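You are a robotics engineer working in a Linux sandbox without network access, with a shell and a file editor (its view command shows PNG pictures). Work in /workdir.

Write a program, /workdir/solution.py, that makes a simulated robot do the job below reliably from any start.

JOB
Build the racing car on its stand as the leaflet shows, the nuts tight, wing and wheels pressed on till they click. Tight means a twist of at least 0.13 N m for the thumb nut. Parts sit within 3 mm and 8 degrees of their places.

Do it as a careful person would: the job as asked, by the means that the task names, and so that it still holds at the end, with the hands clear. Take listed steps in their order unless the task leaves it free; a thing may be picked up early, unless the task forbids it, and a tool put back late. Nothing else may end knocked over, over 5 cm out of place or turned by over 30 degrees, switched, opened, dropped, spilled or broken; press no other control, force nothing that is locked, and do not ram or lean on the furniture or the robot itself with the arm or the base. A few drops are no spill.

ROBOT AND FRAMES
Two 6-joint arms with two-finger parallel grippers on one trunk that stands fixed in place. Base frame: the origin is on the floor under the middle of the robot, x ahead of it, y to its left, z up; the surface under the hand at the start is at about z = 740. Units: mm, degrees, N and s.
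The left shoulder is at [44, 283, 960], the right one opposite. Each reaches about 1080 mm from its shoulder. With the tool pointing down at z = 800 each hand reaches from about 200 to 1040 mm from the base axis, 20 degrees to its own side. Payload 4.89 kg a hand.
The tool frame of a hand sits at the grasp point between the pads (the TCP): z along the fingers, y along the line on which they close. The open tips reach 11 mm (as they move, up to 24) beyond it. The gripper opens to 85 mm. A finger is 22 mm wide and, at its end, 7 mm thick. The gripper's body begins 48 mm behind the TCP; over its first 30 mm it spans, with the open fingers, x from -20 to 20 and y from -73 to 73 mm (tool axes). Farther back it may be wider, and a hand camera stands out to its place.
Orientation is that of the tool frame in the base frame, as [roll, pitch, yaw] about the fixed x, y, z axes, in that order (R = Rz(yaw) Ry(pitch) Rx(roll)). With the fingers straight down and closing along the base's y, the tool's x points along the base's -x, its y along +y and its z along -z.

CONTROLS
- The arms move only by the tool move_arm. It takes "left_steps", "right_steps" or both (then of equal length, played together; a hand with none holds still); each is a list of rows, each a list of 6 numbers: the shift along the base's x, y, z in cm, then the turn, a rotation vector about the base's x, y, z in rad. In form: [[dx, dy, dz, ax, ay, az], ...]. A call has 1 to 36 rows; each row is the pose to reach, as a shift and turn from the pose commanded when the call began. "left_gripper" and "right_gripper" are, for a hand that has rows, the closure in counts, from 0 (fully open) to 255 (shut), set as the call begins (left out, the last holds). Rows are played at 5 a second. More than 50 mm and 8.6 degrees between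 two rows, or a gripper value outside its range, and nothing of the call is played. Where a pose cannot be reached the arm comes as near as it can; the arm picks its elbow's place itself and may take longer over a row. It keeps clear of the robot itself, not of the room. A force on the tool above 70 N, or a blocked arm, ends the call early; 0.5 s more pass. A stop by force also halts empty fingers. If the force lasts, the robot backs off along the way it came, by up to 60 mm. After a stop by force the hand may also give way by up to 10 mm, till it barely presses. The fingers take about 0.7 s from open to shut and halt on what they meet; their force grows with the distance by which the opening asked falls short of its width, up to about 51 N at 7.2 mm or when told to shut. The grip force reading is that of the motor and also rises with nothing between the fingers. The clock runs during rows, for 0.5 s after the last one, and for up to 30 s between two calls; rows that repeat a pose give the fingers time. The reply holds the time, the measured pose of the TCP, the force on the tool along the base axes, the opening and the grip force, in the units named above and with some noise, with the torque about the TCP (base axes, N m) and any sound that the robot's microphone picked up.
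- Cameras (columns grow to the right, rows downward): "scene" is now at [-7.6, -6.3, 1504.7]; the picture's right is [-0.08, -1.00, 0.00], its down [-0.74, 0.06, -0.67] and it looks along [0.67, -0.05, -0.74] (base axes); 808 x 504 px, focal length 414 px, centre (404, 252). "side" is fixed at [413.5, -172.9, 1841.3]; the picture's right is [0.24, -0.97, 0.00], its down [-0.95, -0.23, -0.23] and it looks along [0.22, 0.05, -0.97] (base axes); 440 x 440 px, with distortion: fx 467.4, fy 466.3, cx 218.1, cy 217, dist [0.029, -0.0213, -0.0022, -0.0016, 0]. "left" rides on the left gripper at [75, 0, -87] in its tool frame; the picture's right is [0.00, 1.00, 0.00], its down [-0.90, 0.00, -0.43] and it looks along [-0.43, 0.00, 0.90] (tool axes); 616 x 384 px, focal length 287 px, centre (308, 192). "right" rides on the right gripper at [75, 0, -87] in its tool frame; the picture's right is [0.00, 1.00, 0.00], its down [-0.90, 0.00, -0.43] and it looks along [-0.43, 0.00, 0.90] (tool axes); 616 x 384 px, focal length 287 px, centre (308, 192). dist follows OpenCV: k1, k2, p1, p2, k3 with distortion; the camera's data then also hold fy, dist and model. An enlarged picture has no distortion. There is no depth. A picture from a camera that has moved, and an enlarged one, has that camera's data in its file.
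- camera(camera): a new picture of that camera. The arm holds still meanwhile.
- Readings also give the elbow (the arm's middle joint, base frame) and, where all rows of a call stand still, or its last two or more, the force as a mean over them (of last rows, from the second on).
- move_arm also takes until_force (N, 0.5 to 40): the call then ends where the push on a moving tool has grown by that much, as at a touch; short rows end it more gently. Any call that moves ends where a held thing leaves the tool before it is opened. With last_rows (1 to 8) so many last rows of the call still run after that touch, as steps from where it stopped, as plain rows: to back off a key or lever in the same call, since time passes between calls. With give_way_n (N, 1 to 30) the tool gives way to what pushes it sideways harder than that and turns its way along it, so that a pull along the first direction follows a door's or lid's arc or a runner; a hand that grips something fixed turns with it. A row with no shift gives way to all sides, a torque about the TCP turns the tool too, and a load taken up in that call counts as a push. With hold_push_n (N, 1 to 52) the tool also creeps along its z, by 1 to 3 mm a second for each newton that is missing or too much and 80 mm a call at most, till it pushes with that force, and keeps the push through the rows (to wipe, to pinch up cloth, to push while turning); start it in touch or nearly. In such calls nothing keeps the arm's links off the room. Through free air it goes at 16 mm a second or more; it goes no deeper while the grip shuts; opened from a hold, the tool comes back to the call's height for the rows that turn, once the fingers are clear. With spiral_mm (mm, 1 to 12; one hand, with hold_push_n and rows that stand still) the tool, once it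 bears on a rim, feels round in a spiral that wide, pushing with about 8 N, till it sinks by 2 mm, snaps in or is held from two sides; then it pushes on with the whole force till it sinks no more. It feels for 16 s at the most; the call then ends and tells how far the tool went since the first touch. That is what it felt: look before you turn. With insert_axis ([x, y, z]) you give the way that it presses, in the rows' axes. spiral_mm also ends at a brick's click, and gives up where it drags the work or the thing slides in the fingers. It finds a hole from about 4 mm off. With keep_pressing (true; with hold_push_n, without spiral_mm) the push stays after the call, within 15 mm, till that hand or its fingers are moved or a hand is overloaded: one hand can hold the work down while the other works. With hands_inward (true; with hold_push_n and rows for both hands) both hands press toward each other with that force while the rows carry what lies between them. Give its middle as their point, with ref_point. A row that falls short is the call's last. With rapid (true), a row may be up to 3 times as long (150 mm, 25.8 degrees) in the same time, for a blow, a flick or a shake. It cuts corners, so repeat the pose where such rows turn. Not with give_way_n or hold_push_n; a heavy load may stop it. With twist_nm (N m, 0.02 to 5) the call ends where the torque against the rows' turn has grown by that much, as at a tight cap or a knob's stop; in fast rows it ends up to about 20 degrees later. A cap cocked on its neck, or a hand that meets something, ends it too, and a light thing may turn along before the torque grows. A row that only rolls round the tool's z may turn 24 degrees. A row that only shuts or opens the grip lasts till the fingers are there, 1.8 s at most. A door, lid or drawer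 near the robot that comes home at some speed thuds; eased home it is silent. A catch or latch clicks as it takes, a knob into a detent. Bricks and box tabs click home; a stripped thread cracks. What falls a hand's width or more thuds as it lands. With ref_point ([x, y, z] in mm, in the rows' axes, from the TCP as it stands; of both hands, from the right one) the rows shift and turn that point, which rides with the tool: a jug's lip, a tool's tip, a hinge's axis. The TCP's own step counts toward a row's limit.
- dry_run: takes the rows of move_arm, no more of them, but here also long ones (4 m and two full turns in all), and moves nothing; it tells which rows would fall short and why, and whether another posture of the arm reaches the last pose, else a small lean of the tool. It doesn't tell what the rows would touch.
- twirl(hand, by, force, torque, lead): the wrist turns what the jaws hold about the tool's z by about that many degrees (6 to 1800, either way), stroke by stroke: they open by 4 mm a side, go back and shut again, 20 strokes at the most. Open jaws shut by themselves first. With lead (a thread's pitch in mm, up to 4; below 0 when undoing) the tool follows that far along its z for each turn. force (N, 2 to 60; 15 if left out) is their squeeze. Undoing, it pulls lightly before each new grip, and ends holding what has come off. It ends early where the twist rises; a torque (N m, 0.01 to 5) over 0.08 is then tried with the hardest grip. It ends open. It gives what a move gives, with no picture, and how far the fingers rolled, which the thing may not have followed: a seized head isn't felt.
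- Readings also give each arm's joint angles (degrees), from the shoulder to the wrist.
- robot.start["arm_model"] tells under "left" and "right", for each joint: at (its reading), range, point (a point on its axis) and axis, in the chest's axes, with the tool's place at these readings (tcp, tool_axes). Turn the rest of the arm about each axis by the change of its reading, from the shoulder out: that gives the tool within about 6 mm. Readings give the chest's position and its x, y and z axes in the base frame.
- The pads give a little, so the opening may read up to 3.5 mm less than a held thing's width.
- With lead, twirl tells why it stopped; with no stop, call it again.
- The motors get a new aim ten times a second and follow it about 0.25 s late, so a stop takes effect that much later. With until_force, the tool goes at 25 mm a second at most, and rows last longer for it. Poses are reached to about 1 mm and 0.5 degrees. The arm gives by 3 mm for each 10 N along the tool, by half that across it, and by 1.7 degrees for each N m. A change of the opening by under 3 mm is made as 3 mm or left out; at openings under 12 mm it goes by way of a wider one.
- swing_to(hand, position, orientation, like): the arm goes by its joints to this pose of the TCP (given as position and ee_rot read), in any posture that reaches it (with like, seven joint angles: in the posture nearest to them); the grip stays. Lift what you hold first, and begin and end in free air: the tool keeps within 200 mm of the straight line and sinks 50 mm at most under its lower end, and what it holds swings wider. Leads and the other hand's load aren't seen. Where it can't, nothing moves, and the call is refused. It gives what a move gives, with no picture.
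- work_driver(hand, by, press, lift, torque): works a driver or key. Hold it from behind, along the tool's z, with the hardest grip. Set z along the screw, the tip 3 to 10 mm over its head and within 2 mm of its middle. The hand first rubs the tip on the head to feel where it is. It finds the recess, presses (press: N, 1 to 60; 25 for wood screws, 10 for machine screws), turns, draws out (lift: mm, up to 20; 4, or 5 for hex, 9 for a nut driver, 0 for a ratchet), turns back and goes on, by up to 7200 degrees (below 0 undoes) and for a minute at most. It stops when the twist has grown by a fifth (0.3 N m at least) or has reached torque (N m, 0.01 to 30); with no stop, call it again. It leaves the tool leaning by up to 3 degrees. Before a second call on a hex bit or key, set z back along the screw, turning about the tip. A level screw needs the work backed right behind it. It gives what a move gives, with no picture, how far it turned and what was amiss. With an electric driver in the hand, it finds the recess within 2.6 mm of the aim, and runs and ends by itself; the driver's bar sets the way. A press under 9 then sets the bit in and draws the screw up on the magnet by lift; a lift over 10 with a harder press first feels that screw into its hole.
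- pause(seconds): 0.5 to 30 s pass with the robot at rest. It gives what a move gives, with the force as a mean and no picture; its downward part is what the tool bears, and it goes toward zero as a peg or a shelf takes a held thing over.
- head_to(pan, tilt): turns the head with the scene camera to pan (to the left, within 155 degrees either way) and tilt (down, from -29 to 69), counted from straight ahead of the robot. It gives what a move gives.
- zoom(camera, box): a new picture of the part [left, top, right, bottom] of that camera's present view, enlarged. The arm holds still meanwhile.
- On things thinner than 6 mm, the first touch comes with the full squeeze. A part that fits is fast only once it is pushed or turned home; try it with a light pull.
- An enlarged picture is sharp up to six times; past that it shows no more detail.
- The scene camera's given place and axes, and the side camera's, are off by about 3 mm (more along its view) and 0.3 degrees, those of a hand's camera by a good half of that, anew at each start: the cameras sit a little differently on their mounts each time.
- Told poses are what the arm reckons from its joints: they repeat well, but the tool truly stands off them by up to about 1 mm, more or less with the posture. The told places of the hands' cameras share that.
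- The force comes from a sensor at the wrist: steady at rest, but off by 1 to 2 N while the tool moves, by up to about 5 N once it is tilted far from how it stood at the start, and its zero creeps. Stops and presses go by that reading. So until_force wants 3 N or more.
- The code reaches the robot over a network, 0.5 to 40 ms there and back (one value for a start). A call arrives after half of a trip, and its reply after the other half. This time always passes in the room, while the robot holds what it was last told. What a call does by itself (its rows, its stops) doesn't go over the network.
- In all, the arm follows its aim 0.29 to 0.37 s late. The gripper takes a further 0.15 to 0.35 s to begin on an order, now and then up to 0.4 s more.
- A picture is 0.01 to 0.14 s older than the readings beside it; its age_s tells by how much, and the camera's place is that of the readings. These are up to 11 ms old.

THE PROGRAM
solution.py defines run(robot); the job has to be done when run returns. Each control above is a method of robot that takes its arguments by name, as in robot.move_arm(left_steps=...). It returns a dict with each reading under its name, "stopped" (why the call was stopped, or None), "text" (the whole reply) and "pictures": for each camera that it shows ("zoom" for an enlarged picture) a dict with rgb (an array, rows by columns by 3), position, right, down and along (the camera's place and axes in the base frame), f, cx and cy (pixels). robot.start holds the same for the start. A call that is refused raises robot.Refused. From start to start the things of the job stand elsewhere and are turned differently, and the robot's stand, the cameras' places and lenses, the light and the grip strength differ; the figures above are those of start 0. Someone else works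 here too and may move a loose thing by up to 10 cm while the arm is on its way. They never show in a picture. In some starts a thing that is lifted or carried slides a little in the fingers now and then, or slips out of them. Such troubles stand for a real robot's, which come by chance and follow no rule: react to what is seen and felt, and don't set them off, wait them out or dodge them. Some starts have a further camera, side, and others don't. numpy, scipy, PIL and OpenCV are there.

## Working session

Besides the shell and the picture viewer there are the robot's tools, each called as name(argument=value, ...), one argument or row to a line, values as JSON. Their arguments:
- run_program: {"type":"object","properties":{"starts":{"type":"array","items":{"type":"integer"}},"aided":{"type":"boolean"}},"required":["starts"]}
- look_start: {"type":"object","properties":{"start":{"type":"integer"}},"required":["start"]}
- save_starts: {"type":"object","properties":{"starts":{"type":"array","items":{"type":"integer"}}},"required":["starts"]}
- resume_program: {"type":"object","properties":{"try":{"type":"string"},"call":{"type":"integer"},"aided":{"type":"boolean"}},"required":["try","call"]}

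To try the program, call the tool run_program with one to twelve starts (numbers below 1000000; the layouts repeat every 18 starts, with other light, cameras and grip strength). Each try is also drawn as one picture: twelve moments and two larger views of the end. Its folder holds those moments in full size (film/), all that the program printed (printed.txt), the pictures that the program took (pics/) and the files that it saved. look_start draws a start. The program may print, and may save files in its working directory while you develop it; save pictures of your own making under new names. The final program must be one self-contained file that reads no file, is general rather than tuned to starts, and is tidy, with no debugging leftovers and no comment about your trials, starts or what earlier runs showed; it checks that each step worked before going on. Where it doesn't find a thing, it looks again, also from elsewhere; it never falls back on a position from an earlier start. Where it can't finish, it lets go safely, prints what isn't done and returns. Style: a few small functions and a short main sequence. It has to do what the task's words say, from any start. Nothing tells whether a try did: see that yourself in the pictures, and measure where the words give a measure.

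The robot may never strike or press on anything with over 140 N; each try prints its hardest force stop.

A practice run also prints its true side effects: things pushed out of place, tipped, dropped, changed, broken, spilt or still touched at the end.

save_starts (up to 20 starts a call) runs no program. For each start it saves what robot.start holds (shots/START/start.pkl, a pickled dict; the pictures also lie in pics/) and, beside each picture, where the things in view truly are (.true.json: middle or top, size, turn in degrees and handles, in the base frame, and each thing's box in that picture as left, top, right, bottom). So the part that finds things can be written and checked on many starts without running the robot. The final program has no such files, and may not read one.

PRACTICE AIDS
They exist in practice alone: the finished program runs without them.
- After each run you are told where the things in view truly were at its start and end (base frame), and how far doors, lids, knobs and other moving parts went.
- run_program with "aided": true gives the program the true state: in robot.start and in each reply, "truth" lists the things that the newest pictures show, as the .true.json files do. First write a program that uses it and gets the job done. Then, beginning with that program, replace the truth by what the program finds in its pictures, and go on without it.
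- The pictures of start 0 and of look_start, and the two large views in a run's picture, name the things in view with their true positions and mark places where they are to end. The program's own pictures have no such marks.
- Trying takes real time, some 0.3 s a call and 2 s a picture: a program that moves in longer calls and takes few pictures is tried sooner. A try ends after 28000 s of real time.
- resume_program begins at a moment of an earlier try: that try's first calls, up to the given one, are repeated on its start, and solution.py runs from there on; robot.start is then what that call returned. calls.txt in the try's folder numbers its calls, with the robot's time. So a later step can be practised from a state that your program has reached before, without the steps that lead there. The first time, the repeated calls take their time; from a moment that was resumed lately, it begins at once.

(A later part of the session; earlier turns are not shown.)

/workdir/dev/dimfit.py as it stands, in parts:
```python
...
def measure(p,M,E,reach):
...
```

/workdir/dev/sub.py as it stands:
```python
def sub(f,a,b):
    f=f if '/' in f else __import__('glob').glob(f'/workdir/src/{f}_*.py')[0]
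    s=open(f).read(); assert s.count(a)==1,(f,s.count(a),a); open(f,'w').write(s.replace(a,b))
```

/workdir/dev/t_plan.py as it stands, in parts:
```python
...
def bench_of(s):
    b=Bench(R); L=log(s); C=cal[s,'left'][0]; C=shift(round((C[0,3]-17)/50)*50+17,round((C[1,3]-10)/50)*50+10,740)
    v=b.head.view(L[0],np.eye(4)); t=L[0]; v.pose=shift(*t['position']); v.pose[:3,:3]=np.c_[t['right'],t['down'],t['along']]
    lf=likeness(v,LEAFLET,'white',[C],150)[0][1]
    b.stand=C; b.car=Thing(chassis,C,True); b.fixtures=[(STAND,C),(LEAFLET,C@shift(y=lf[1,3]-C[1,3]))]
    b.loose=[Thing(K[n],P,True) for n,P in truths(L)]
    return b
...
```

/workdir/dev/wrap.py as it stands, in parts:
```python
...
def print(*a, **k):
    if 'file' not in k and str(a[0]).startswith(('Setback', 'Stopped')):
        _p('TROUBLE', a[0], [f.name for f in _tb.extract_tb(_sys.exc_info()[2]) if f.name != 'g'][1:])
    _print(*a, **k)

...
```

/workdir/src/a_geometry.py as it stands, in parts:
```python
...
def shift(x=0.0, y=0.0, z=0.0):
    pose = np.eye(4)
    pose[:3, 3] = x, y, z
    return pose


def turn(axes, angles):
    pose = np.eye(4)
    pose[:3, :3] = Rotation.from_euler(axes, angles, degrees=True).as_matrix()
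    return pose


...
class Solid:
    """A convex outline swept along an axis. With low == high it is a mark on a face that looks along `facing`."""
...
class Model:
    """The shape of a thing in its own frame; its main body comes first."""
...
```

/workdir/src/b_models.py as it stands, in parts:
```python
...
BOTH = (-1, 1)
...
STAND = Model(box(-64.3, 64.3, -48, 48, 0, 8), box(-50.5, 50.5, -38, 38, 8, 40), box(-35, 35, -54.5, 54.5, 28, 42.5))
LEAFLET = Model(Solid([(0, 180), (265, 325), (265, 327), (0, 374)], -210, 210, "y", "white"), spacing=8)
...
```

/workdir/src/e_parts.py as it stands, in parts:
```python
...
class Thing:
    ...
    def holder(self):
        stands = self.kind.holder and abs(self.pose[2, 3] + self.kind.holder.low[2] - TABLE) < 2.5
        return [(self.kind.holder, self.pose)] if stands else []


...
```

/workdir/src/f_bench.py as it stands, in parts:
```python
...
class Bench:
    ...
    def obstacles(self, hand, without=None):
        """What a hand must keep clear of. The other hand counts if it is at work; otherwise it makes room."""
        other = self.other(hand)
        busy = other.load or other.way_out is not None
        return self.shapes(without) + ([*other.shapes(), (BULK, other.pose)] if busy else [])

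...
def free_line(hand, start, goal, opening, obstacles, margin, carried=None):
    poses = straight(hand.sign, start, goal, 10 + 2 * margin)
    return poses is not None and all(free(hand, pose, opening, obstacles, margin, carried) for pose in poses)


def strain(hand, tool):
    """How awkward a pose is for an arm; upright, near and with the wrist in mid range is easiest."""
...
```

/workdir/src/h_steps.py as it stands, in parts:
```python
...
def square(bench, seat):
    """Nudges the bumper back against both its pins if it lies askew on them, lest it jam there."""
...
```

View /tmp/a.png

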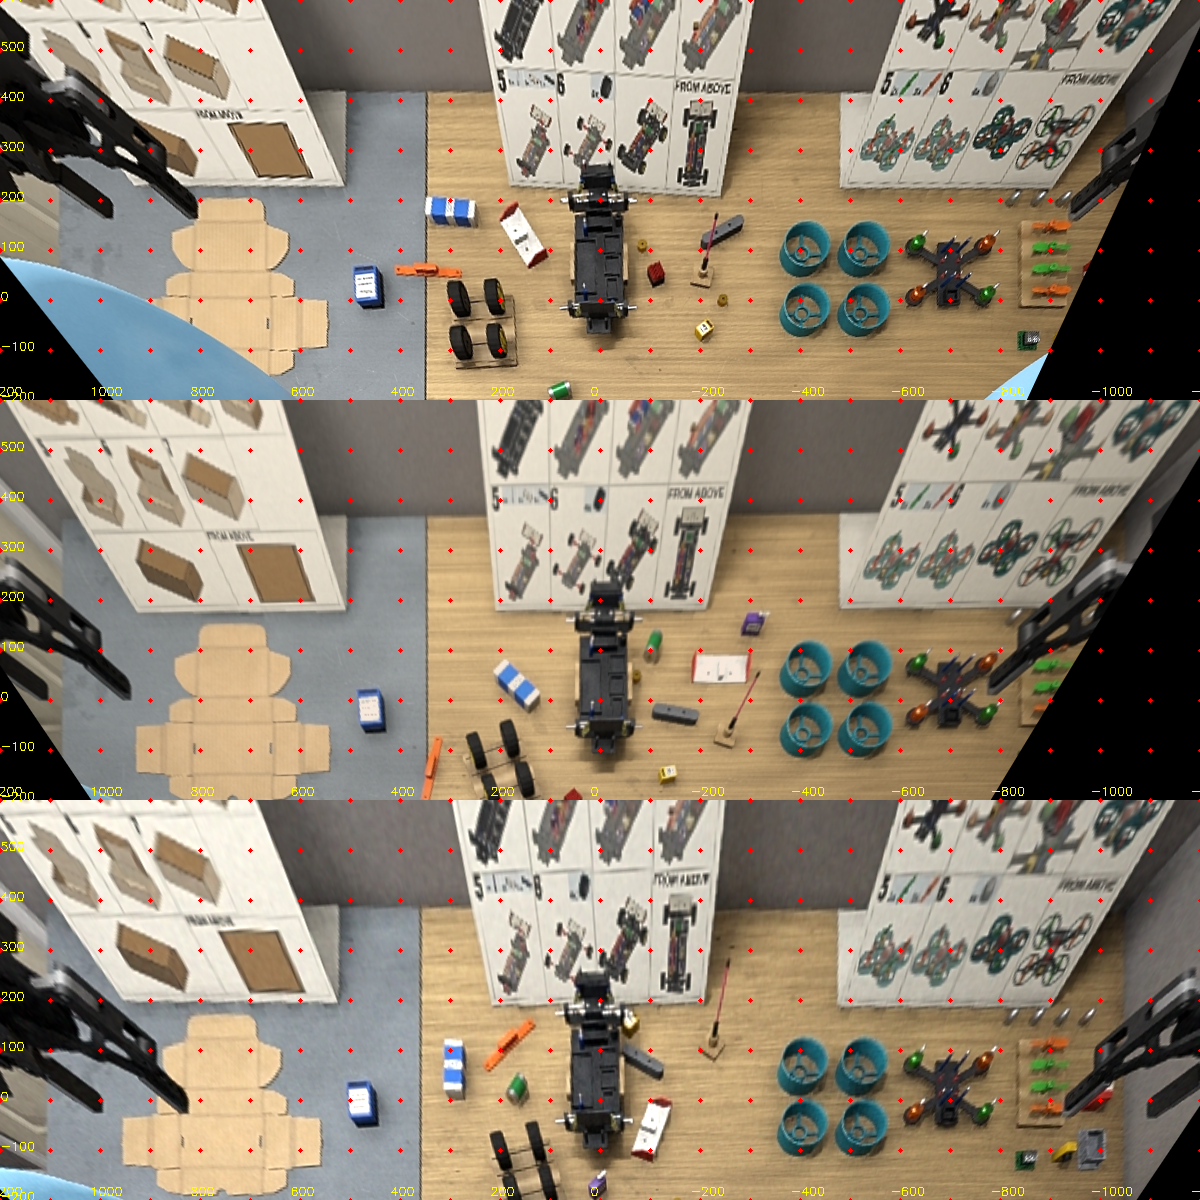

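resume_program(
  try="071_start142",
  call=142,
  aided=true,
)

```text
start 142: the program ran to its end; ended at 226 s after 1 calls; force stops 2, the hardest at 159 N; side effects: none; picture: runs/072_start142/film.png
truly, at the start (base frame, mm): car battery middle [740.0, 353.0, 751.0], turned 175.0 degrees; finned controller middle [618.0, -51.0, 751.0], turned 114.0 degrees; small receiver middle [508.0, -146.0, 749.0], turned -142.0 degrees; steering servo middle [342.0, -49.0, 757.0], turned 161.0 degrees; car motor middle [386.0, 139.0, 753.0], turned 113.0 degrees; battery strap middle [630.0, 404.0, 747.0], turned 177.0 degrees; front bumper middle [704.0, -182.0, 748.0], turned -61.0 degrees; aerial tube middle [621.0, -143.0, 808.0], turned -102.0 degrees; racing wheel middle [465.0, 323.0, 776.0], turned 3.0 degrees; racing wheel middle [469.0, 255.0, 776.0], turned -177.0 degrees; racing wheel middle [549.0, 327.0, 776.0], turned 3.0 degrees; racing wheel middle [552.0, 260.0, 776.0], turned -177.0 degrees; thumb nut middle [569.0, -183.0, 746.0], turned -28.0 degrees; thumb nut middle [677.0, -23.0, 746.0], turned 110.0 degrees; rear wing middle [696.0, 213.0, 750.0], turned -148.0 degrees; wheel board middle [508.0, 291.0, 746.0], turned -87.0 degrees
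truly, at the end (base frame, mm): car battery middle [740.0, 353.0, 751.0], turned 175.0 degrees; finned controller middle [618.0, -51.0, 751.0], turned 114.0 degrees; small receiver middle [508.0, -146.0, 749.0], turned -142.0 degrees; steering servo middle [342.0, -49.0, 757.0], turned 161.0 degrees; car motor middle [386.0, 139.0, 753.0], turned 113.0 degrees; battery strap middle [630.0, 404.0, 747.0], turned 177.0 degrees; front bumper middle [704.0, -182.0, 748.0], turned -61.0 degrees; aerial tube middle [621.0, -143.0, 808.0], turned -102.0 degrees; racing wheel middle [465.0, 323.0, 776.0], turned 3.0 degrees; racing wheel middle [469.0, 255.0, 776.0], turned -177.0 degrees; racing wheel middle [549.0, 327.0, 776.0], turned 3.0 degrees; racing wheel middle [552.0, 260.0, 776.0], turned -177.0 degrees; thumb nut middle [569.0, -183.0, 746.0], turned -28.0 degrees; thumb nut middle [677.0, -23.0, 746.0], turned 110.0 degrees; rear wing middle [696.0, 213.0, 750.0], turned -148.0 degrees; leaflet middle [886.0, 27.0, 873.0], turned -93.0 degrees
t: 225.5
left_position: [952.4, 381.1, 874.3]
left_ee_rot: [-179.9, 5.0, 149.5]
left_contact_force: [-0.3, -0.4, 0.5]
left_mean force: [-13.89, -0.01, 10.43]
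left_wrist_torque: [0.06, -0.03, 0.03]
left_opening: 84.4
left_grip_force: 0.1
left_joint angles: [-7.0, 62.2, 0.0, 35.0, 101.1, 86.9, -37.4]
left_elbow: [434.0, 458.9, 1158.0]
right_position: [399.2, -520.1, 1100.3]
right_ee_rot: [-179.9, 0.3, -179.8]
right_contact_force: [0.1, -0.6, -0.5]
right_mean force: [-0.39, 0.38, -0.15]
right_wrist_torque: [0.07, 0.0, 0.0]
right_opening: 85.3
right_grip_force: 0.1
right_joint angles: [-38.7, -22.9, 0.0, 114.3, 91.7, 89.9, -38.9]
right_elbow: [-65.0, -311.0, 1351.0]
left joints allow a turn about the tool's z of: [130.0, -210.0]
chest position: [-0.2, -0.0, 960.0]
chest axes: [[1.0, 0.0, 0.0002], [0.0, 1.0, 0.0002], [-0.0002, -0.0002, 1.0]]
head pan, tilt: [6.8, 55.0]
stops so far: 2, the ha
```

```bash
cd /workdir/dev && sed -n 38,52p ../src/b_models.py; cat > /tmp/ed.py <<'EOF'
from sub import sub
sub('b', '''RACK = Model(''', '''# The wall behind the stand, and the strips before it where the neighbouring work places have their leaflets.
BACKDROP = Model(box(370, 900, -1100, 1100, 0, 800),
                 *[Solid([(0, 170), (275, 320), (275, 370), (0, 370)], s * 460, s * 1100, "y") for s in BOTH])
RACK = Model(''')
sub('g', '''    bench.fixtures = [(STAND, bench.stand), (LEAFLET, measure([scene], LEAFLET, leaflet, (0, 15, 0, 0, 0, 0))[0])]
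''', '''    leaflet = measure([scene], LEAFLET, leaflet, (0, 15, 0, 0, 0, 0))[0]
    bench.fixtures = [(STAND, bench.stand), (LEAFLET, leaflet), (BACKDROP, bench.stand)]
''')
EOF
PYTHONPATH=.:$PYTHONPATH python3 /tmp/ed.py; cd ..; ls runs/071_start145/pics | grep -E 'left.png|right.png' | tail -42 | tr '\n' ' '; cd runs/071_start145/pics; python3 - <<'EOF'
import cv2,glob,numpy as np
fs=sorted(f for f in glob.glob('*.png') if 'left' in f or 'right' in f)[-30:]
ims=[]
for f in fs:
    i=cv2.resize(cv2.imread(f),None,fx=.52,fy=.52,interpolation=cv2.INTER_AREA); cv2.putText(i,f[:-4],(2,12),0,.45,(0,255,255)); ims.append(i)
cv2.imwrite('/tmp/a.png',np.vstack([np.hstack(ims[k:k+5]) for k in range(0,30,5)]))
EOF
```

```text
STUDS = ((-73, 24), (45, 24))
CHASSIS = Model(
    box(-87.8, 87.8, -45.6, 45.6, 40, 43, "dark", 3), box(-136.7, -87.8, -22.8, 22.8, 40, 43, "dark", 2),
    box(87.8, 114, -22.8, 22.8, 40, 43, edges=False), box(114.2, 129.8, -29, 29, 86.5, 89.8, "dark", 1),
    *pocket(-14, 24, 48, 17, 49.8), *pocket(-56, -25, 17, 8, 49.8), *pocket(-12, -25, 15, 11, 49.8),
    *pocket(28, -25, 15, 13, 49.8), *pocket(70, 0, 13, 22, 55.8), *axle_unit(-1), *axle_unit(1),
    rod("z", 69, -37, 6.45, 43, 58.6), *[rod("z", x, y, 4.1, 43, 64.9) for x, y in STUDS],
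    *[rod("z", x, y, 1.95, 64.9, 76) for x, y in STUDS], *[rod("z", 124, s * 22, 2.75, 89.8, 100) for s in BOTH],
    *[rod("z", -128, s * 15, 2.75, 43, 66) for s in BOTH], spacing=2.5)
STAND = Model(box(-64.3, 64.3, -48, 48, 0, 8), box(-50.5, 50.5, -38, 38, 8, 40), box(-35, 35, -54.5, 54.5, 28, 42.5))
LEAFLET = Model(Solid([(0, 180), (265, 325), (265, 327), (0, 374)], -210, 210, "y", "white"), spacing=8)
RACK = Model(box(-38, 38, -24, 42, -36, -22))
BLOCK = Model(rod("z", 0, 0, 27, -8, 2), rod("z", 0, 0, 9, 2, 14))

# A part's frame has the chassis's axes once the part is in place.
283_right.png 290_right.png 303_left.png 312_left.png 323_left.png 333_left.png 344_left.png 354_left.png 366_left.png 375_left.png 388_right.png 398_right.png 411_right.png 421_right.png 435_left.png 452_left.png 464_right.png 484_right.png 496_right.png 503_right.png 509_right.png 517_right.png 528_right.png 563_right.png 568_right.png 578_right.png 588_right.png 599_right.png 609_right.png 633_right.png 653_right.png 665_left.png 672_left.png 694_left.png 706_right.png 729_right.png 760_right.png 773_left.png 779_left.png 799_left.png 804_right.png 813_right.png 
```

View /tmp/a.png

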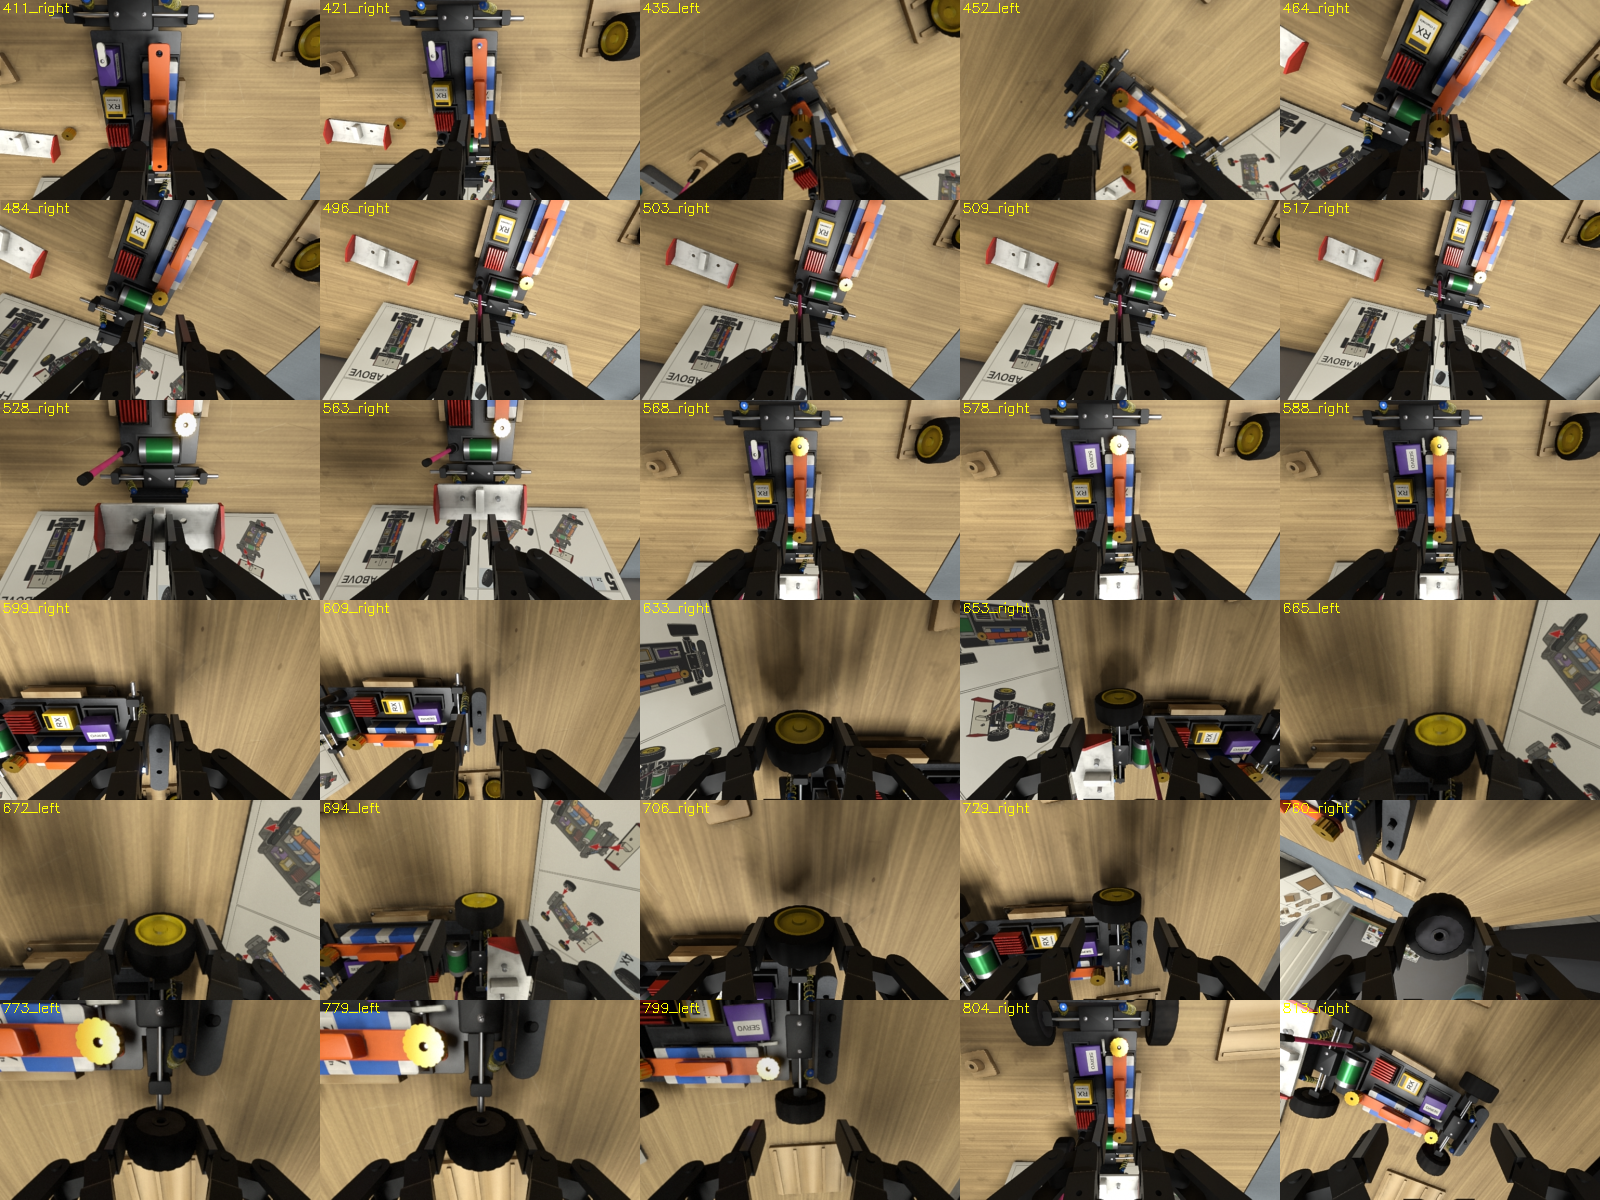

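```bash
cd /workdir/runs/071_start145/pics; python3 - <<'EOF'
import cv2,glob,numpy as np
ims=[]
for f,b in (('344_left.png',None),('345_zoom.png',None),('354_left.png',None),('355_zoom.png',None),('411_right.png',(150,40,350,165)),('568_right.png',(170,50,370,175)),('578_right.png',(170,50,370,175)),('375_left.png',None),('398_right.png',None)):
    i=cv2.imread(f)
    if b: i=i[b[1]:b[3],b[0]:b[2]]
    i=cv2.resize(i,(520,324),interpolation=cv2.INTER_CUBIC); i=(255*(i/255)**.7).astype(np.uint8); cv2.putText(i,f[:-4],(2,12),0,.45,(0,255,255)); ims.append(i)
cv2.imwrite('/tmp/a.png',np.vstack([np.hstack(ims[k:k+3]) for k in range(0,9,3)]))
EOF
python3 - <<'EOF'
L=[l.strip() for l in open('/workdir/runs/071_start145/calls.txt') if l[0].isdigit()]
import glob
fs=sorted(f for f in glob.glob('*.png') if not f.startswith('000'))
idx=[i for i,l in enumerate(L) if l.split()[-1] in('camera','zoom')]
m=dict(zip(idx,fs)); print(len(idx),len(fs))
for a,b in (('344','356'),('568','590')):
    r=[i for i in m if a<=m[i][:3]<=b]
    print(' | '.join(L[i].replace(' s ',' ').replace('_arm','')+' '+m.get(i,'')[:3] for i in range(r[0],r[-1]+1)))
EOF
```

```text
173 173
308 550.6 camera 344 | 309 550.6 zoom 345 | 310 552.8 move  | 311 553.9 move  | 312 555.0 move  | 313 557.7 move  | 314 559.6 move  | 315 561.1 move  | 316 562.1 pause  | 317 562.2 camera 354 | 318 562.2 zoom 355
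518 1214.1 camera 568 | 519 1218.4 move  | 520 1220.5 move  | 521 1221.6 move  | 522 1223.0 move  | 523 1224.1 move  | 524 1226.2 move  | 525 1227.9 move  | 526 1229.0 move  | 527 1230.0 pause  | 528 1230.0 camera 578 | 529 1234.3 move  | 530 1236.6 move  | 531 1238.5 move  | 532 1239.8 move  | 533 1241.7 move  | 534 1244.6 move  | 535 1246.3 move  | 536 1247.4 move  | 537 1248.4 pause  | 538 1248.5 camera 588
```

View /tmp/a.png

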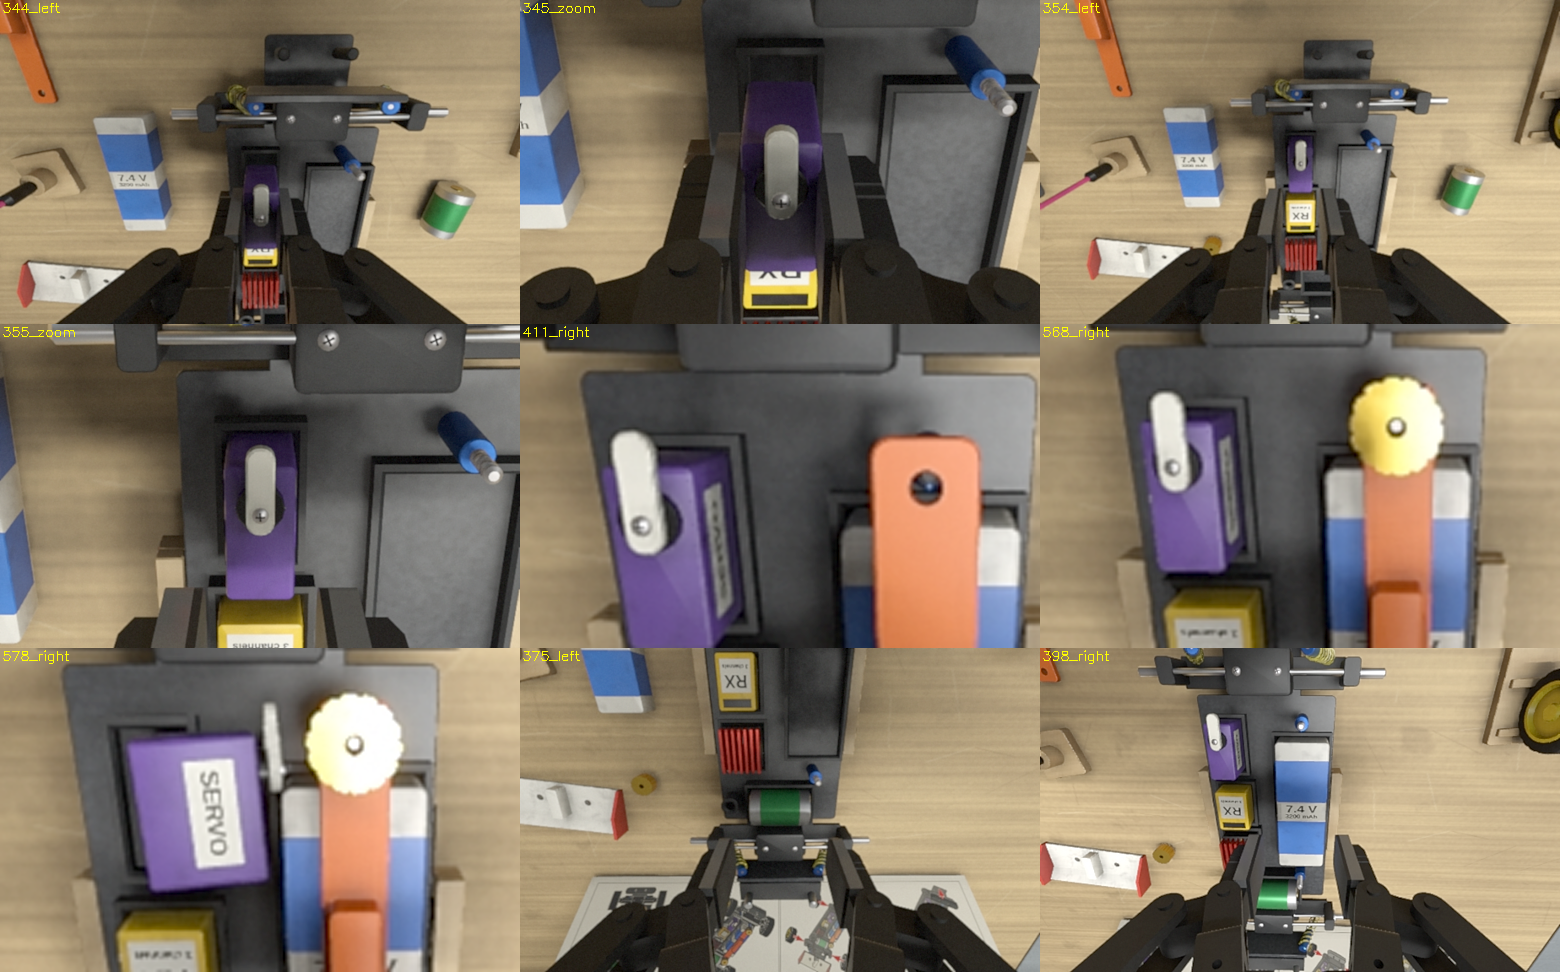

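```bash
cd /workdir && cat > solution.py <<'EOF'
import numpy as np
def show(tag, r):
    print(tag, r['t'], r['right_position'], r['right_ee_rot'], 'F', r['right_contact_force'], 'T', r['right_wrist_torque'], r['right_opening'], r['right_grip_force'], r['stopped'], r.get('heard'))
def tr(robot):
    r = robot.camera(camera='right')
    print('    ', [(t['name'].split()[-1], np.round(t['centre'],1).tolist(), t.get('yaw'), t.get('tilt')) for t in r.get('truth') or [] if t['name'].split()[-1] in ('servo','chassis','strap')])
def run(robot):
    show('start', robot.start); tr(robot)
    for k in range(3):
        show('pause', robot.pause(seconds=1)); tr(robot)
    show('open', robot.move_arm(right_steps=[[0]*6]*5, right_gripper=189)); tr(robot)
EOF
```

```text
(no output)
```

resume_program(
  try="071_start145",
  call=523,
  aided=true,
)

```text
start 145: the program ran to its end; ended at 1231 s after 9 calls; force stops 0; side effects: none; picture: runs/073_start145/film.png
truly, at the start (base frame, mm): car battery middle [729.0, 117.0, 751.0], turned 114.0 degrees; finned controller middle [469.0, -42.0, 751.0], turned 171.0 degrees; small receiver middle [475.0, 13.0, 749.0], turned -53.0 degrees; steering servo middle [365.0, -286.0, 757.0], turned -121.0 degrees; car motor middle [612.0, 143.0, 753.0], turned -6.0 degrees; battery strap middle [753.0, -17.0, 747.0], turned -178.0 degrees; front bumper middle [581.0, -292.0, 748.0], turned -180.0 degrees; aerial tube middle [581.0, -188.0, 808.0], turned -80.0 degrees; racing wheel middle [449.0, 274.0, 776.0], turned 5.0 degrees; racing wheel middle [454.0, 206.0, 776.0], turned -175.0 degrees; racing wheel middle [533.0, 281.0, 776.0], turned 5.0 degrees; racing wheel middle [538.0, 213.0, 776.0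], turned -175.0 degrees; thumb nut middle [541.0, 48.0, 746.0], turned 21.0 degrees; thumb nut middle [687.0, -115.0, 746.0], turned 106.0 degrees; rear wing middle [710.0, -199.0, 750.0], turned -98.0 degrees; car chassis middle [613.0, 10.0, 811.0], turned -90.0 degrees
truly, at the end (base frame, mm): car battery middle [602.0, 34.0, 795.0], turned 90.0 degrees; finned controller middle [644.0, -15.0, 797.0], turned -90.0 degrees; small receiver middle [604.0, -16.0, 795.0], turned -90.0 degrees; steering servo middle [557.0, 0.0, 799.0], turned 90.0 degrees; car motor middle [686.0, 10.0, 800.0], turned 90.0 degrees; battery strap middle [601.0, 34.0, 813.0], turned 90.0 degrees; front bumper middle [581.0, -292.0, 748.0], turned -180.0 degrees; aerial tube middle [685.0, -24.0, 846.0], turned -67.0 degrees; racing wheel middle [449.0, 274.0, 776.0], turned 5.0 degrees; racing wheel middle [454.0, 206.0, 776.0], turned -175.0 degrees; racing wheel middle [533.0, 281.0, 776.0], turned 5.0 degrees; racing wheel middle [538.0, 213.0, 776.0], turned -175.0 degrees; thumb nut middle [543.0, 34.0, 816.0], turned -6.0 degrees; thumb nut middle [661.0, 34.0, 816.0], turned 129.0 degrees; rear wing middle [746.0, 11.0, 842.0], turned -90.0 degrees; car chassis middle [612.0, 10.0, 812.0], turned -90.0 degrees
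start 1224.1 [603.0, 33.9, 836.0] [-179.9, -0.3, -179.9] F [-3.5, -1.6, 8.3] T [0.02, 0.23, -0.08] 12.1 47.1 None None
     [('servo', [550.0, -4.0, 790.0], -41.0, 87), ('strap', [601.0, 34.0, 814.0], 90.0, 2), ('chassis', [612.0, 10.0, 813.0], -90.0, 2)]
pause 1225.6 [603.5, 33.9, 835.9] [-179.9, -0.1, -180.0] F [-2.6, -1.8, 4.2] T [-0.05, -0.09, -0.13] 12.1 47.0 None None
     [('servo', [550.0, -4.0, 790.0], -40.0, 87), ('strap', [602.0, 34.0, 814.0], 90.0, 2), ('chassis', [613.0, 10.0, 813.0], -90.0, 2)]
pause 1227.2 [603.3, 34.0, 835.8] [180.0, -0.1, -179.9] F [-0.9, -1.0, 3.2] T [0.03, 0.22, 0.0] 12.1 47.3 None None
     [('servo', [550.0, -4.0, 789.0], -36.0, 87), ('strap', [601.0, 34.0, 814.0], 90.0, 2), ('chassis', [613.0, 10.0, 812.0], -90.0, 2)]
pause 1228.7 [603.3, 33.9, 835.8] [180.0, -0.2, -179.9] F [-0.8, 0.4, 0.0] T [-0.08, 0.26, -0.05] 12.1 46.7 None None
     [('servo', [550.0, -4.0, 790.0], -37.0, 87), ('strap', [601.0, 34.0, 814.0], 90.0, 2), ('chassis', [613.0, 10.0, 812.0], -90.0, 2)]
open 1230.9 [603.8, 34.6, 836.1] [-179.9, 0.3, -179.9] F [-0.5, -0.9, -0.4] T [0.11, -0.08, -0.02] 21.7 0.2 None None
     [('servo', [557.0, 0.0, 799.0], 90.0, 102), ('strap', [601.0, 34.0, 813.0], 90.0, 2), ('chassis', [612.0, 10.0, 812.0], -90.0, 2)]
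```

```bash
cd /workdir/runs/071_start141/pics; python3 - <<'EOF'
import cv2,glob,numpy as np
fs=sorted(f for f in glob.glob('*.png'))[-42:]
ims=[]
for f in fs:
    i=cv2.resize(cv2.imread(f),(266,166),interpolation=cv2.INTER_AREA); cv2.putText(i,f[:-4],(2,12),0,.45,(0,255,255)); ims.append(i)
cv2.imwrite('/tmp/a.png',np.vstack([np.hstack(ims[k:k+6]) for k in range(0,42,6)]))
EOF
```

```text
(no output)
```

View /tmp/a.png

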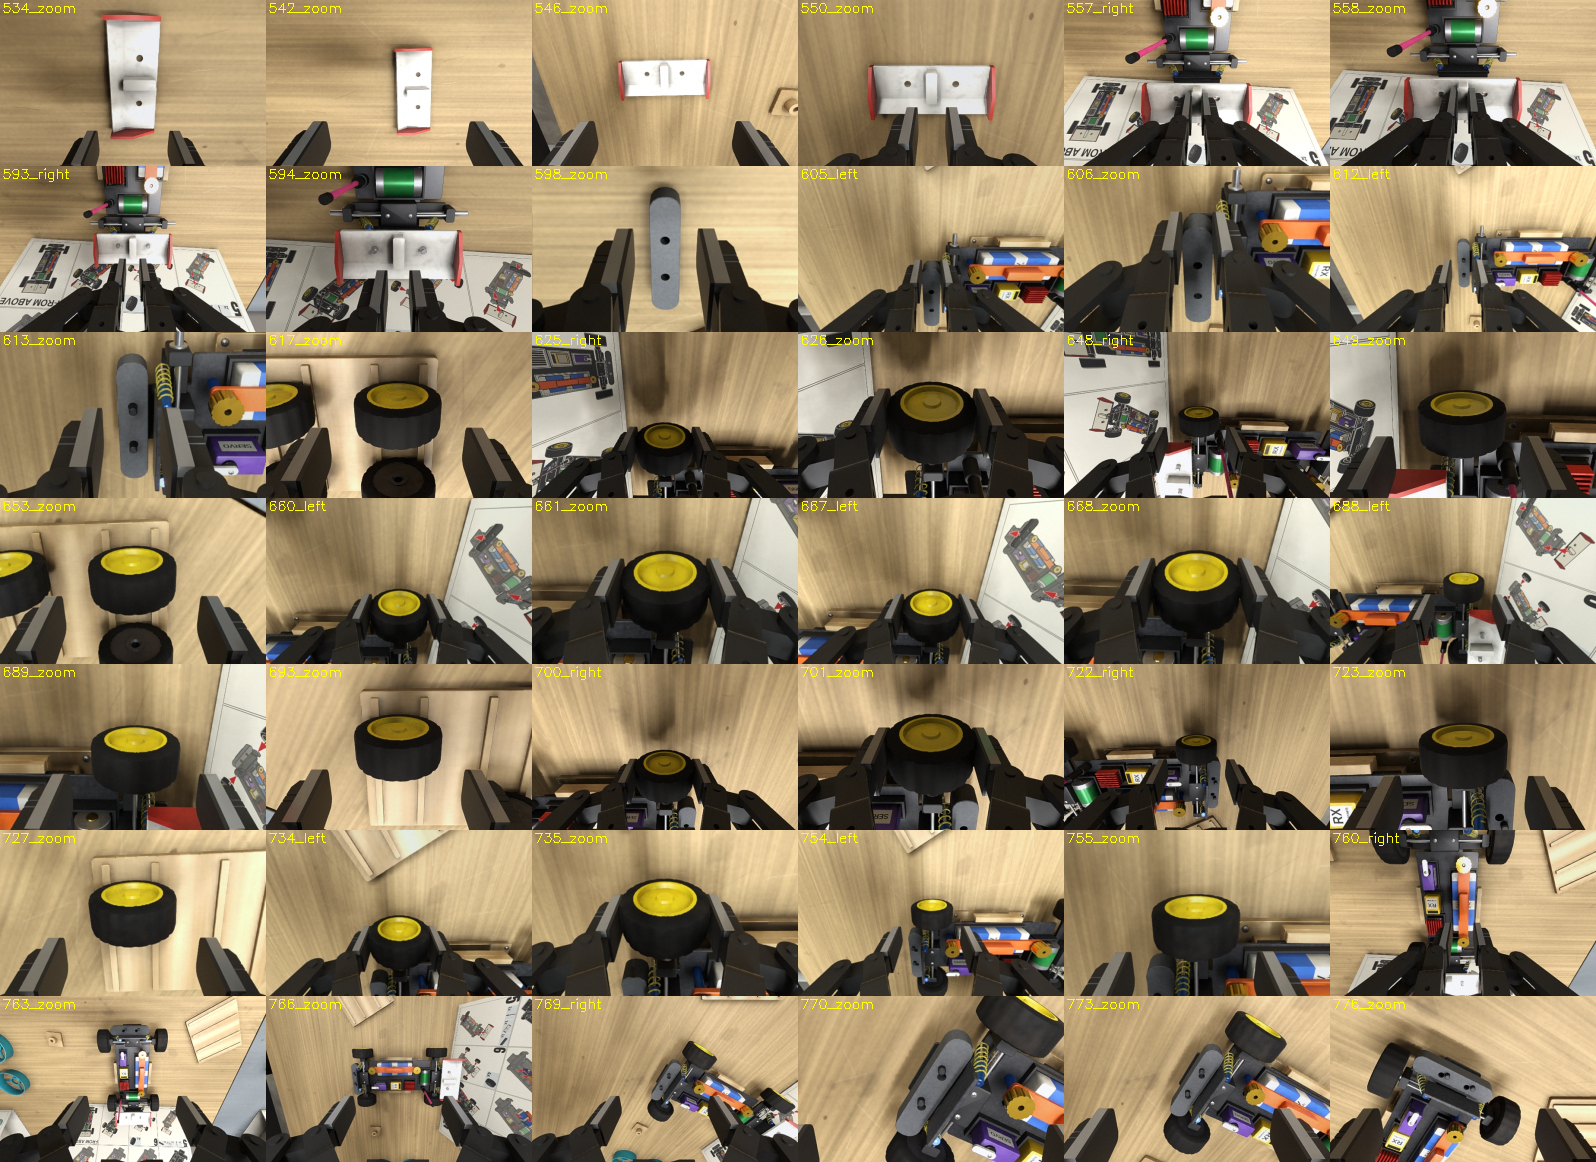

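```bash
cd /workdir/dev; sed -n 1,14p t_plan.py | cut -c1-250; cat > t_sq.py <<'EOF'
import sys; sys.argv=[sys.argv[0],'nothing']
from t_flip import *
nm={id(v):k for k,v in vars(lib).items() if isinstance(v,Model)}
for s in range(18):
    b=bench_of(s); b.fitted=STEPS[:11]; b.fixtures+=[h for t in b.loose if t.kind is aerial for h in t.holder()]; b.loose=[t for t in b.loose if t.kind is wheel]; out=[]
    for tw in TWO_WAYS:
        seat=STEPS[10][1]@tw
        def fingers(x, z):
            return b.car.pose @ seat @ shift(x, 0, z) @ turn("y", -12) @ DOWN @ shift(z=-tip(0))
        hand = min(b.hands, key=lambda hand: strain(hand, fingers(-30, 42)))
        out.append((hand.side,free_line(hand, fingers(-30, 80), fingers(-26, 9), 0, b.obstacles(hand), 2)))
    print(s,out)
EOF
OMP_NUM_THREADS=1 PYTHONPATH=.:$PYTHONPATH python3 t_sq.py; cd ..; for f in runs/06[4-8]_*/log.txt; do echo -n "$(basename $(dirname $f)): "; grep -A8 "SEAT bumper" $f | grep -E "bump |STATE" | head -3 | sed -E 's/^\[[^]]*\] +//' | tr '\n' ';' ; grep -B1 "SEAT bumper" $f | grep "bump " | head -1| sed -E 's/^\[[^]]*\] +/ first:/' | tr '\n' ' '; grep "plan bumper seat" $f | tail -1 | sed -E 's/.*\((.l|.r).*, +([-0-9.]+)\]\)\).*/\1 yaw \2/'; done
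```

```text
from lib import *
class R:
    start=pickle.load(open('../shots/0/start.pkl','rb'))
K=dict(zip(TR,(controller,receiver,servo,motor,battery,strap,nut,aerial,wing,bumper,wheel)))
cal=pickle.load(open('cal2.pkl','rb'))
def bench_of(s):
    b=Bench(R); L=log(s); C=cal[s,'left'][0]; C=shift(round((C[0,3]-17)/50)*50+17,round((C[1,3]-10)/50)*50+10,740)
    v=b.head.view(L[0],np.eye(4)); t=L[0]; v.pose=shift(*t['position']); v.pose[:3,:3]=np.c_[t['right'],t['down'],t['along']]
    lf=likeness(v,LEAFLET,'white',[C],150)[0][1]
    b.stand=C; b.car=Thing(chassis,C,True); b.fixtures=[(STAND,C),(LEAFLET,C@shift(y=lf[1,3]-C[1,3]))]
    b.loose=[Thing(K[n],P,True) for n,P in truths(L)]
    return b
if __name__=='__main__':
  for s in map(int,sys.argv[1:]):
0 [('right', True), ('right', False)]
1 [('left', True), ('left', False)]
2 [('right', True), ('right', False)]
3 [('right', True), ('right', False)]
4 [('left', True), ('left', False)]
5 [('left', True), ('left', False)]
6 [('right', True), ('right', False)]
7 [('right', True), ('right', False)]
8 [('left', True), ('left', False)]
9 [('left', True), ('left', False)]
10 [('right', True), ('right', False)]
11 [('right', True), ('right', False)]
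12 [('left', True), ('left', False)]
13 [('left', True), ('left', False)]
14 [('right', True), ('right', False)]
15 [('right', True), ('right', False)]
16 [('left', True), ('left', False)]
17 [('right', True), ('right', False)]
064_start14: STATE 1; first:bump 396 0.78 [ 0.11 -0.06 -1.52] 'r yaw -0.
064_start9: STATE 1; first:bump 394 0.80 [-0.13  0.27  0.36] 'r yaw -0.
065_start14: bump 181 0.63 [ 0.1   0.08 -0.2 ];bump 180 0.64 [ 0.46  0.18 -0.12];bump 170 0.66 [ 0.43  0.14 -0.07]; first:bump 392 0.76 [-0.02  0.4  -0.06] 'r yaw -0.
065_start9: bump 180 0.75 [-0.13  0.23  0.34];bump 170 0.73 [0.71 0.3  0.02];bump 169 0.70 [0.68 0.29 0.11]; first:bump 394 0.81 [-0.08  0.4   0.29] 'r yaw -0.
066_start118: bump 171 0.72 [0.03 0.01 0.07];STATE 11; first:bump 396 0.76 [0.01 0.39 0.09] 'r yaw -0.
066_start119: bump 181 0.81 [-0.71  0.13 -0.43];bump 181 0.79 [ 0.77  0.24 -0.11];STATE 11; first:bump 392 0.83 [-0.4   0.21 -0.24] 'r yaw -0.
066_start120: bump 181 0.68 [ 0.59 -0.34  1.16];bump 181 0.70 [ 0.63 -0.39  0.07];STATE 11; first:bump 396 0.75 [0.24 0.07 1.1 ] 'r yaw 0.
066_start121: bump 182 0.67 [-0.78  0.47 -1.13];bump 180 0.68 [ 0.39  0.91 -1.12];bump 182 0.67 [ 0.25  1.12 -0.95]; first:bump 396 0.89 [-0.32  0.02 -0.44] 'r yaw -0.
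066_start122: bump 180 0.71 [-0.16  0.07 -0.37];bump 180 0.71 [0.57 0.08 0.05];STATE 11; first:bump 396 0.80 [-0.15  0.2  -0.25] [425 1018s] plan bumper seat None 0.1s
066_start123: STATE 11; first:bump 392 0.87 [ 0.05 -0.43  0.15] 'l yaw 180.
067_start124: bump 181 0.81 [ 0.05 -0.34 -0.1 ];STATE 11; first:bump 392 0.84 [-0.15 -0.05 -0.17] 'r yaw 0.
067_start125: 067_start126: bump 181 0.74 [-0.21 -0.26  0.47];bump 180 0.70 [ 0.79 -0.47  0.25];STATE 11; first:bump 392 0.77 [-0.26  0.17  0.31] 'r yaw 0.
067_start127: bump 181 0.83 [-0.03  0.18 -0.47];bump 181 0.76 [0.62 0.19 0.06];STATE 11; first:bump 396 0.73 [-0.18  0.45 -0.37] 'r yaw 0.
067_start128: bump 180 0.82 [ 0.05 -0.07  0.09];STATE 11; first:bump 392 0.83 [-0.04  0.19  0.07] 'r yaw -0.
067_start129: bump 181 0.74 [-0.22 -0.38  0.25];STATE 11; first:bump 396 0.78 [-0.22  0.08  0.15] 'r yaw -0.
068_start130: STATE 11; first:bump 396 0.85 [-0.04 -0.12  0.28] 'l yaw -179.
068_start131: bump 182 0.62 [-0.1 -0.2 -1.9];bump 181 0.60 [ 0.54  0.02 -0.02];STATE 11; first:bump 396 0.75 [ 0.07  0.01 -1.65] 'r yaw 1.
068_start132: bump 180 0.68 [ 0.16 -0.15  1.35];bump 170 0.68 [ 0.62 -0.33  0.03];STATE 11; first:bump 396 0.73 [0.07 0.19 1.44] 'r yaw 0.
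068_start133: bump 180 0.91 [-0.83 -0.06  0.43];bump 172 0.85 [0.7  0.24 0.26];STATE 11; first:bump 388 0.86 [-0.37  0.62 -0.12] 'r yaw 0.
068_start134: bump 170 0.81 [-0.61 -0.18 -1.04];bump 170 0.79 [ 0.53 -0.07 -0.03];STATE 11; first:bump 396 0.84 [-0.21  0.11 -0.94] 'r yaw 0.
068_start143: bump 182 0.76 [-0.48 -0.09 -0.5 ];bump 181 0.69 [0.66 0.05 0.  ];STATE 11; first:bump 396 0.80 [-0.1   0.42 -0.71] 'r yaw -0.
```

```bash
cd /workdir/dev && cat > /tmp/ed.py <<'EOF'
from sub import sub
sub('h', '''        square(bench, seat)
''', '''        square(bench, shift(*seat[:3, 3]))
''')
EOF
PYTHONPATH=.:$PYTHONPATH python3 /tmp/ed.py; grep -n -A3 "^STRAP" ../src/b_models.py; cat > xs1.py <<'EOF'
import numpy as np
def show(tag, r):
    print(tag, r['t'], r['right_position'], 'F', r['right_contact_force'], 'T', r['right_wrist_torque'], r['right_opening'], r['right_grip_force'], (r['stopped'] or '')[:30], r.get('heard') or '')
def tr(robot, loud=False):
    r = robot.camera(camera='right'); T = {t['name'].split()[-1]: t for t in r.get('truth') or []}
    s = np.array(T['strap']['centre']); rel = {n: (np.array(T[n]['centre']) - s).round().tolist() for n in ('servo', 'receiver', 'controller') if n in T}
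    bad = np.abs(np.array(rel['servo']) - (-44, -49, -12)).max() > 2.5
    if loud or bad: print('    strap', s, T['strap'].get('yaw'), T['strap'].get('tilt'), rel, T['servo'].get('yaw'), T['servo'].get('tilt'))
    return bad
def mv(robot, d, n, **k):
    return robot.move_arm(right_steps=[[*(np.array(d) * min(i + 1, n) / n / 10), 0, 0, 0] for i in range(n + 1)], **k)
GRIP = 255
def run(robot):
    show('start', robot.start); tr(robot, True)
    show('down', mv(robot, (0, 0, -60), 16, until_force=5)); tr(robot, True)
    for k in range(12):
        loud = k < 2
        for tag, f in (('grip', lambda: mv(robot, (0, 0, 0), 4, right_gripper=GRIP)), ('drag', lambda: mv(robot, (3 * (-1) ** k, 0, 0), 4)), ('open', lambda: mv(robot, (0, 0, 0), 4, right_gripper=189))):
            r = f()
            if loud or tag == 'drag': show(f'{k} {tag}', r)
            if (loud or tag == 'open') and tr(robot, loud): return
EOF
cp xs1.py ../solution.py
```

```text
67:STRAP = Model(box(-66, 66, -8, 8, 0, 3.2, "orange", 3), box(-21.8, 21.8, -5.8, 5.8, 3.2, 14.5, "orange", 1.5),
68-              *[rod("z", s * 59, 0, 2.55, 3.2, 3.2) for s in BOTH])
69-NUT = Model(rod("z", 0, 0, 9.2, 2.9, 12.9, "yellow"),
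70-            *[rod("z", 0, 0, 9.2, z, z, "brass", edges=False) for z in (2.9, 12.9)], rod("z", 0, 0, 6, 0, 2.9, "brass"),
```

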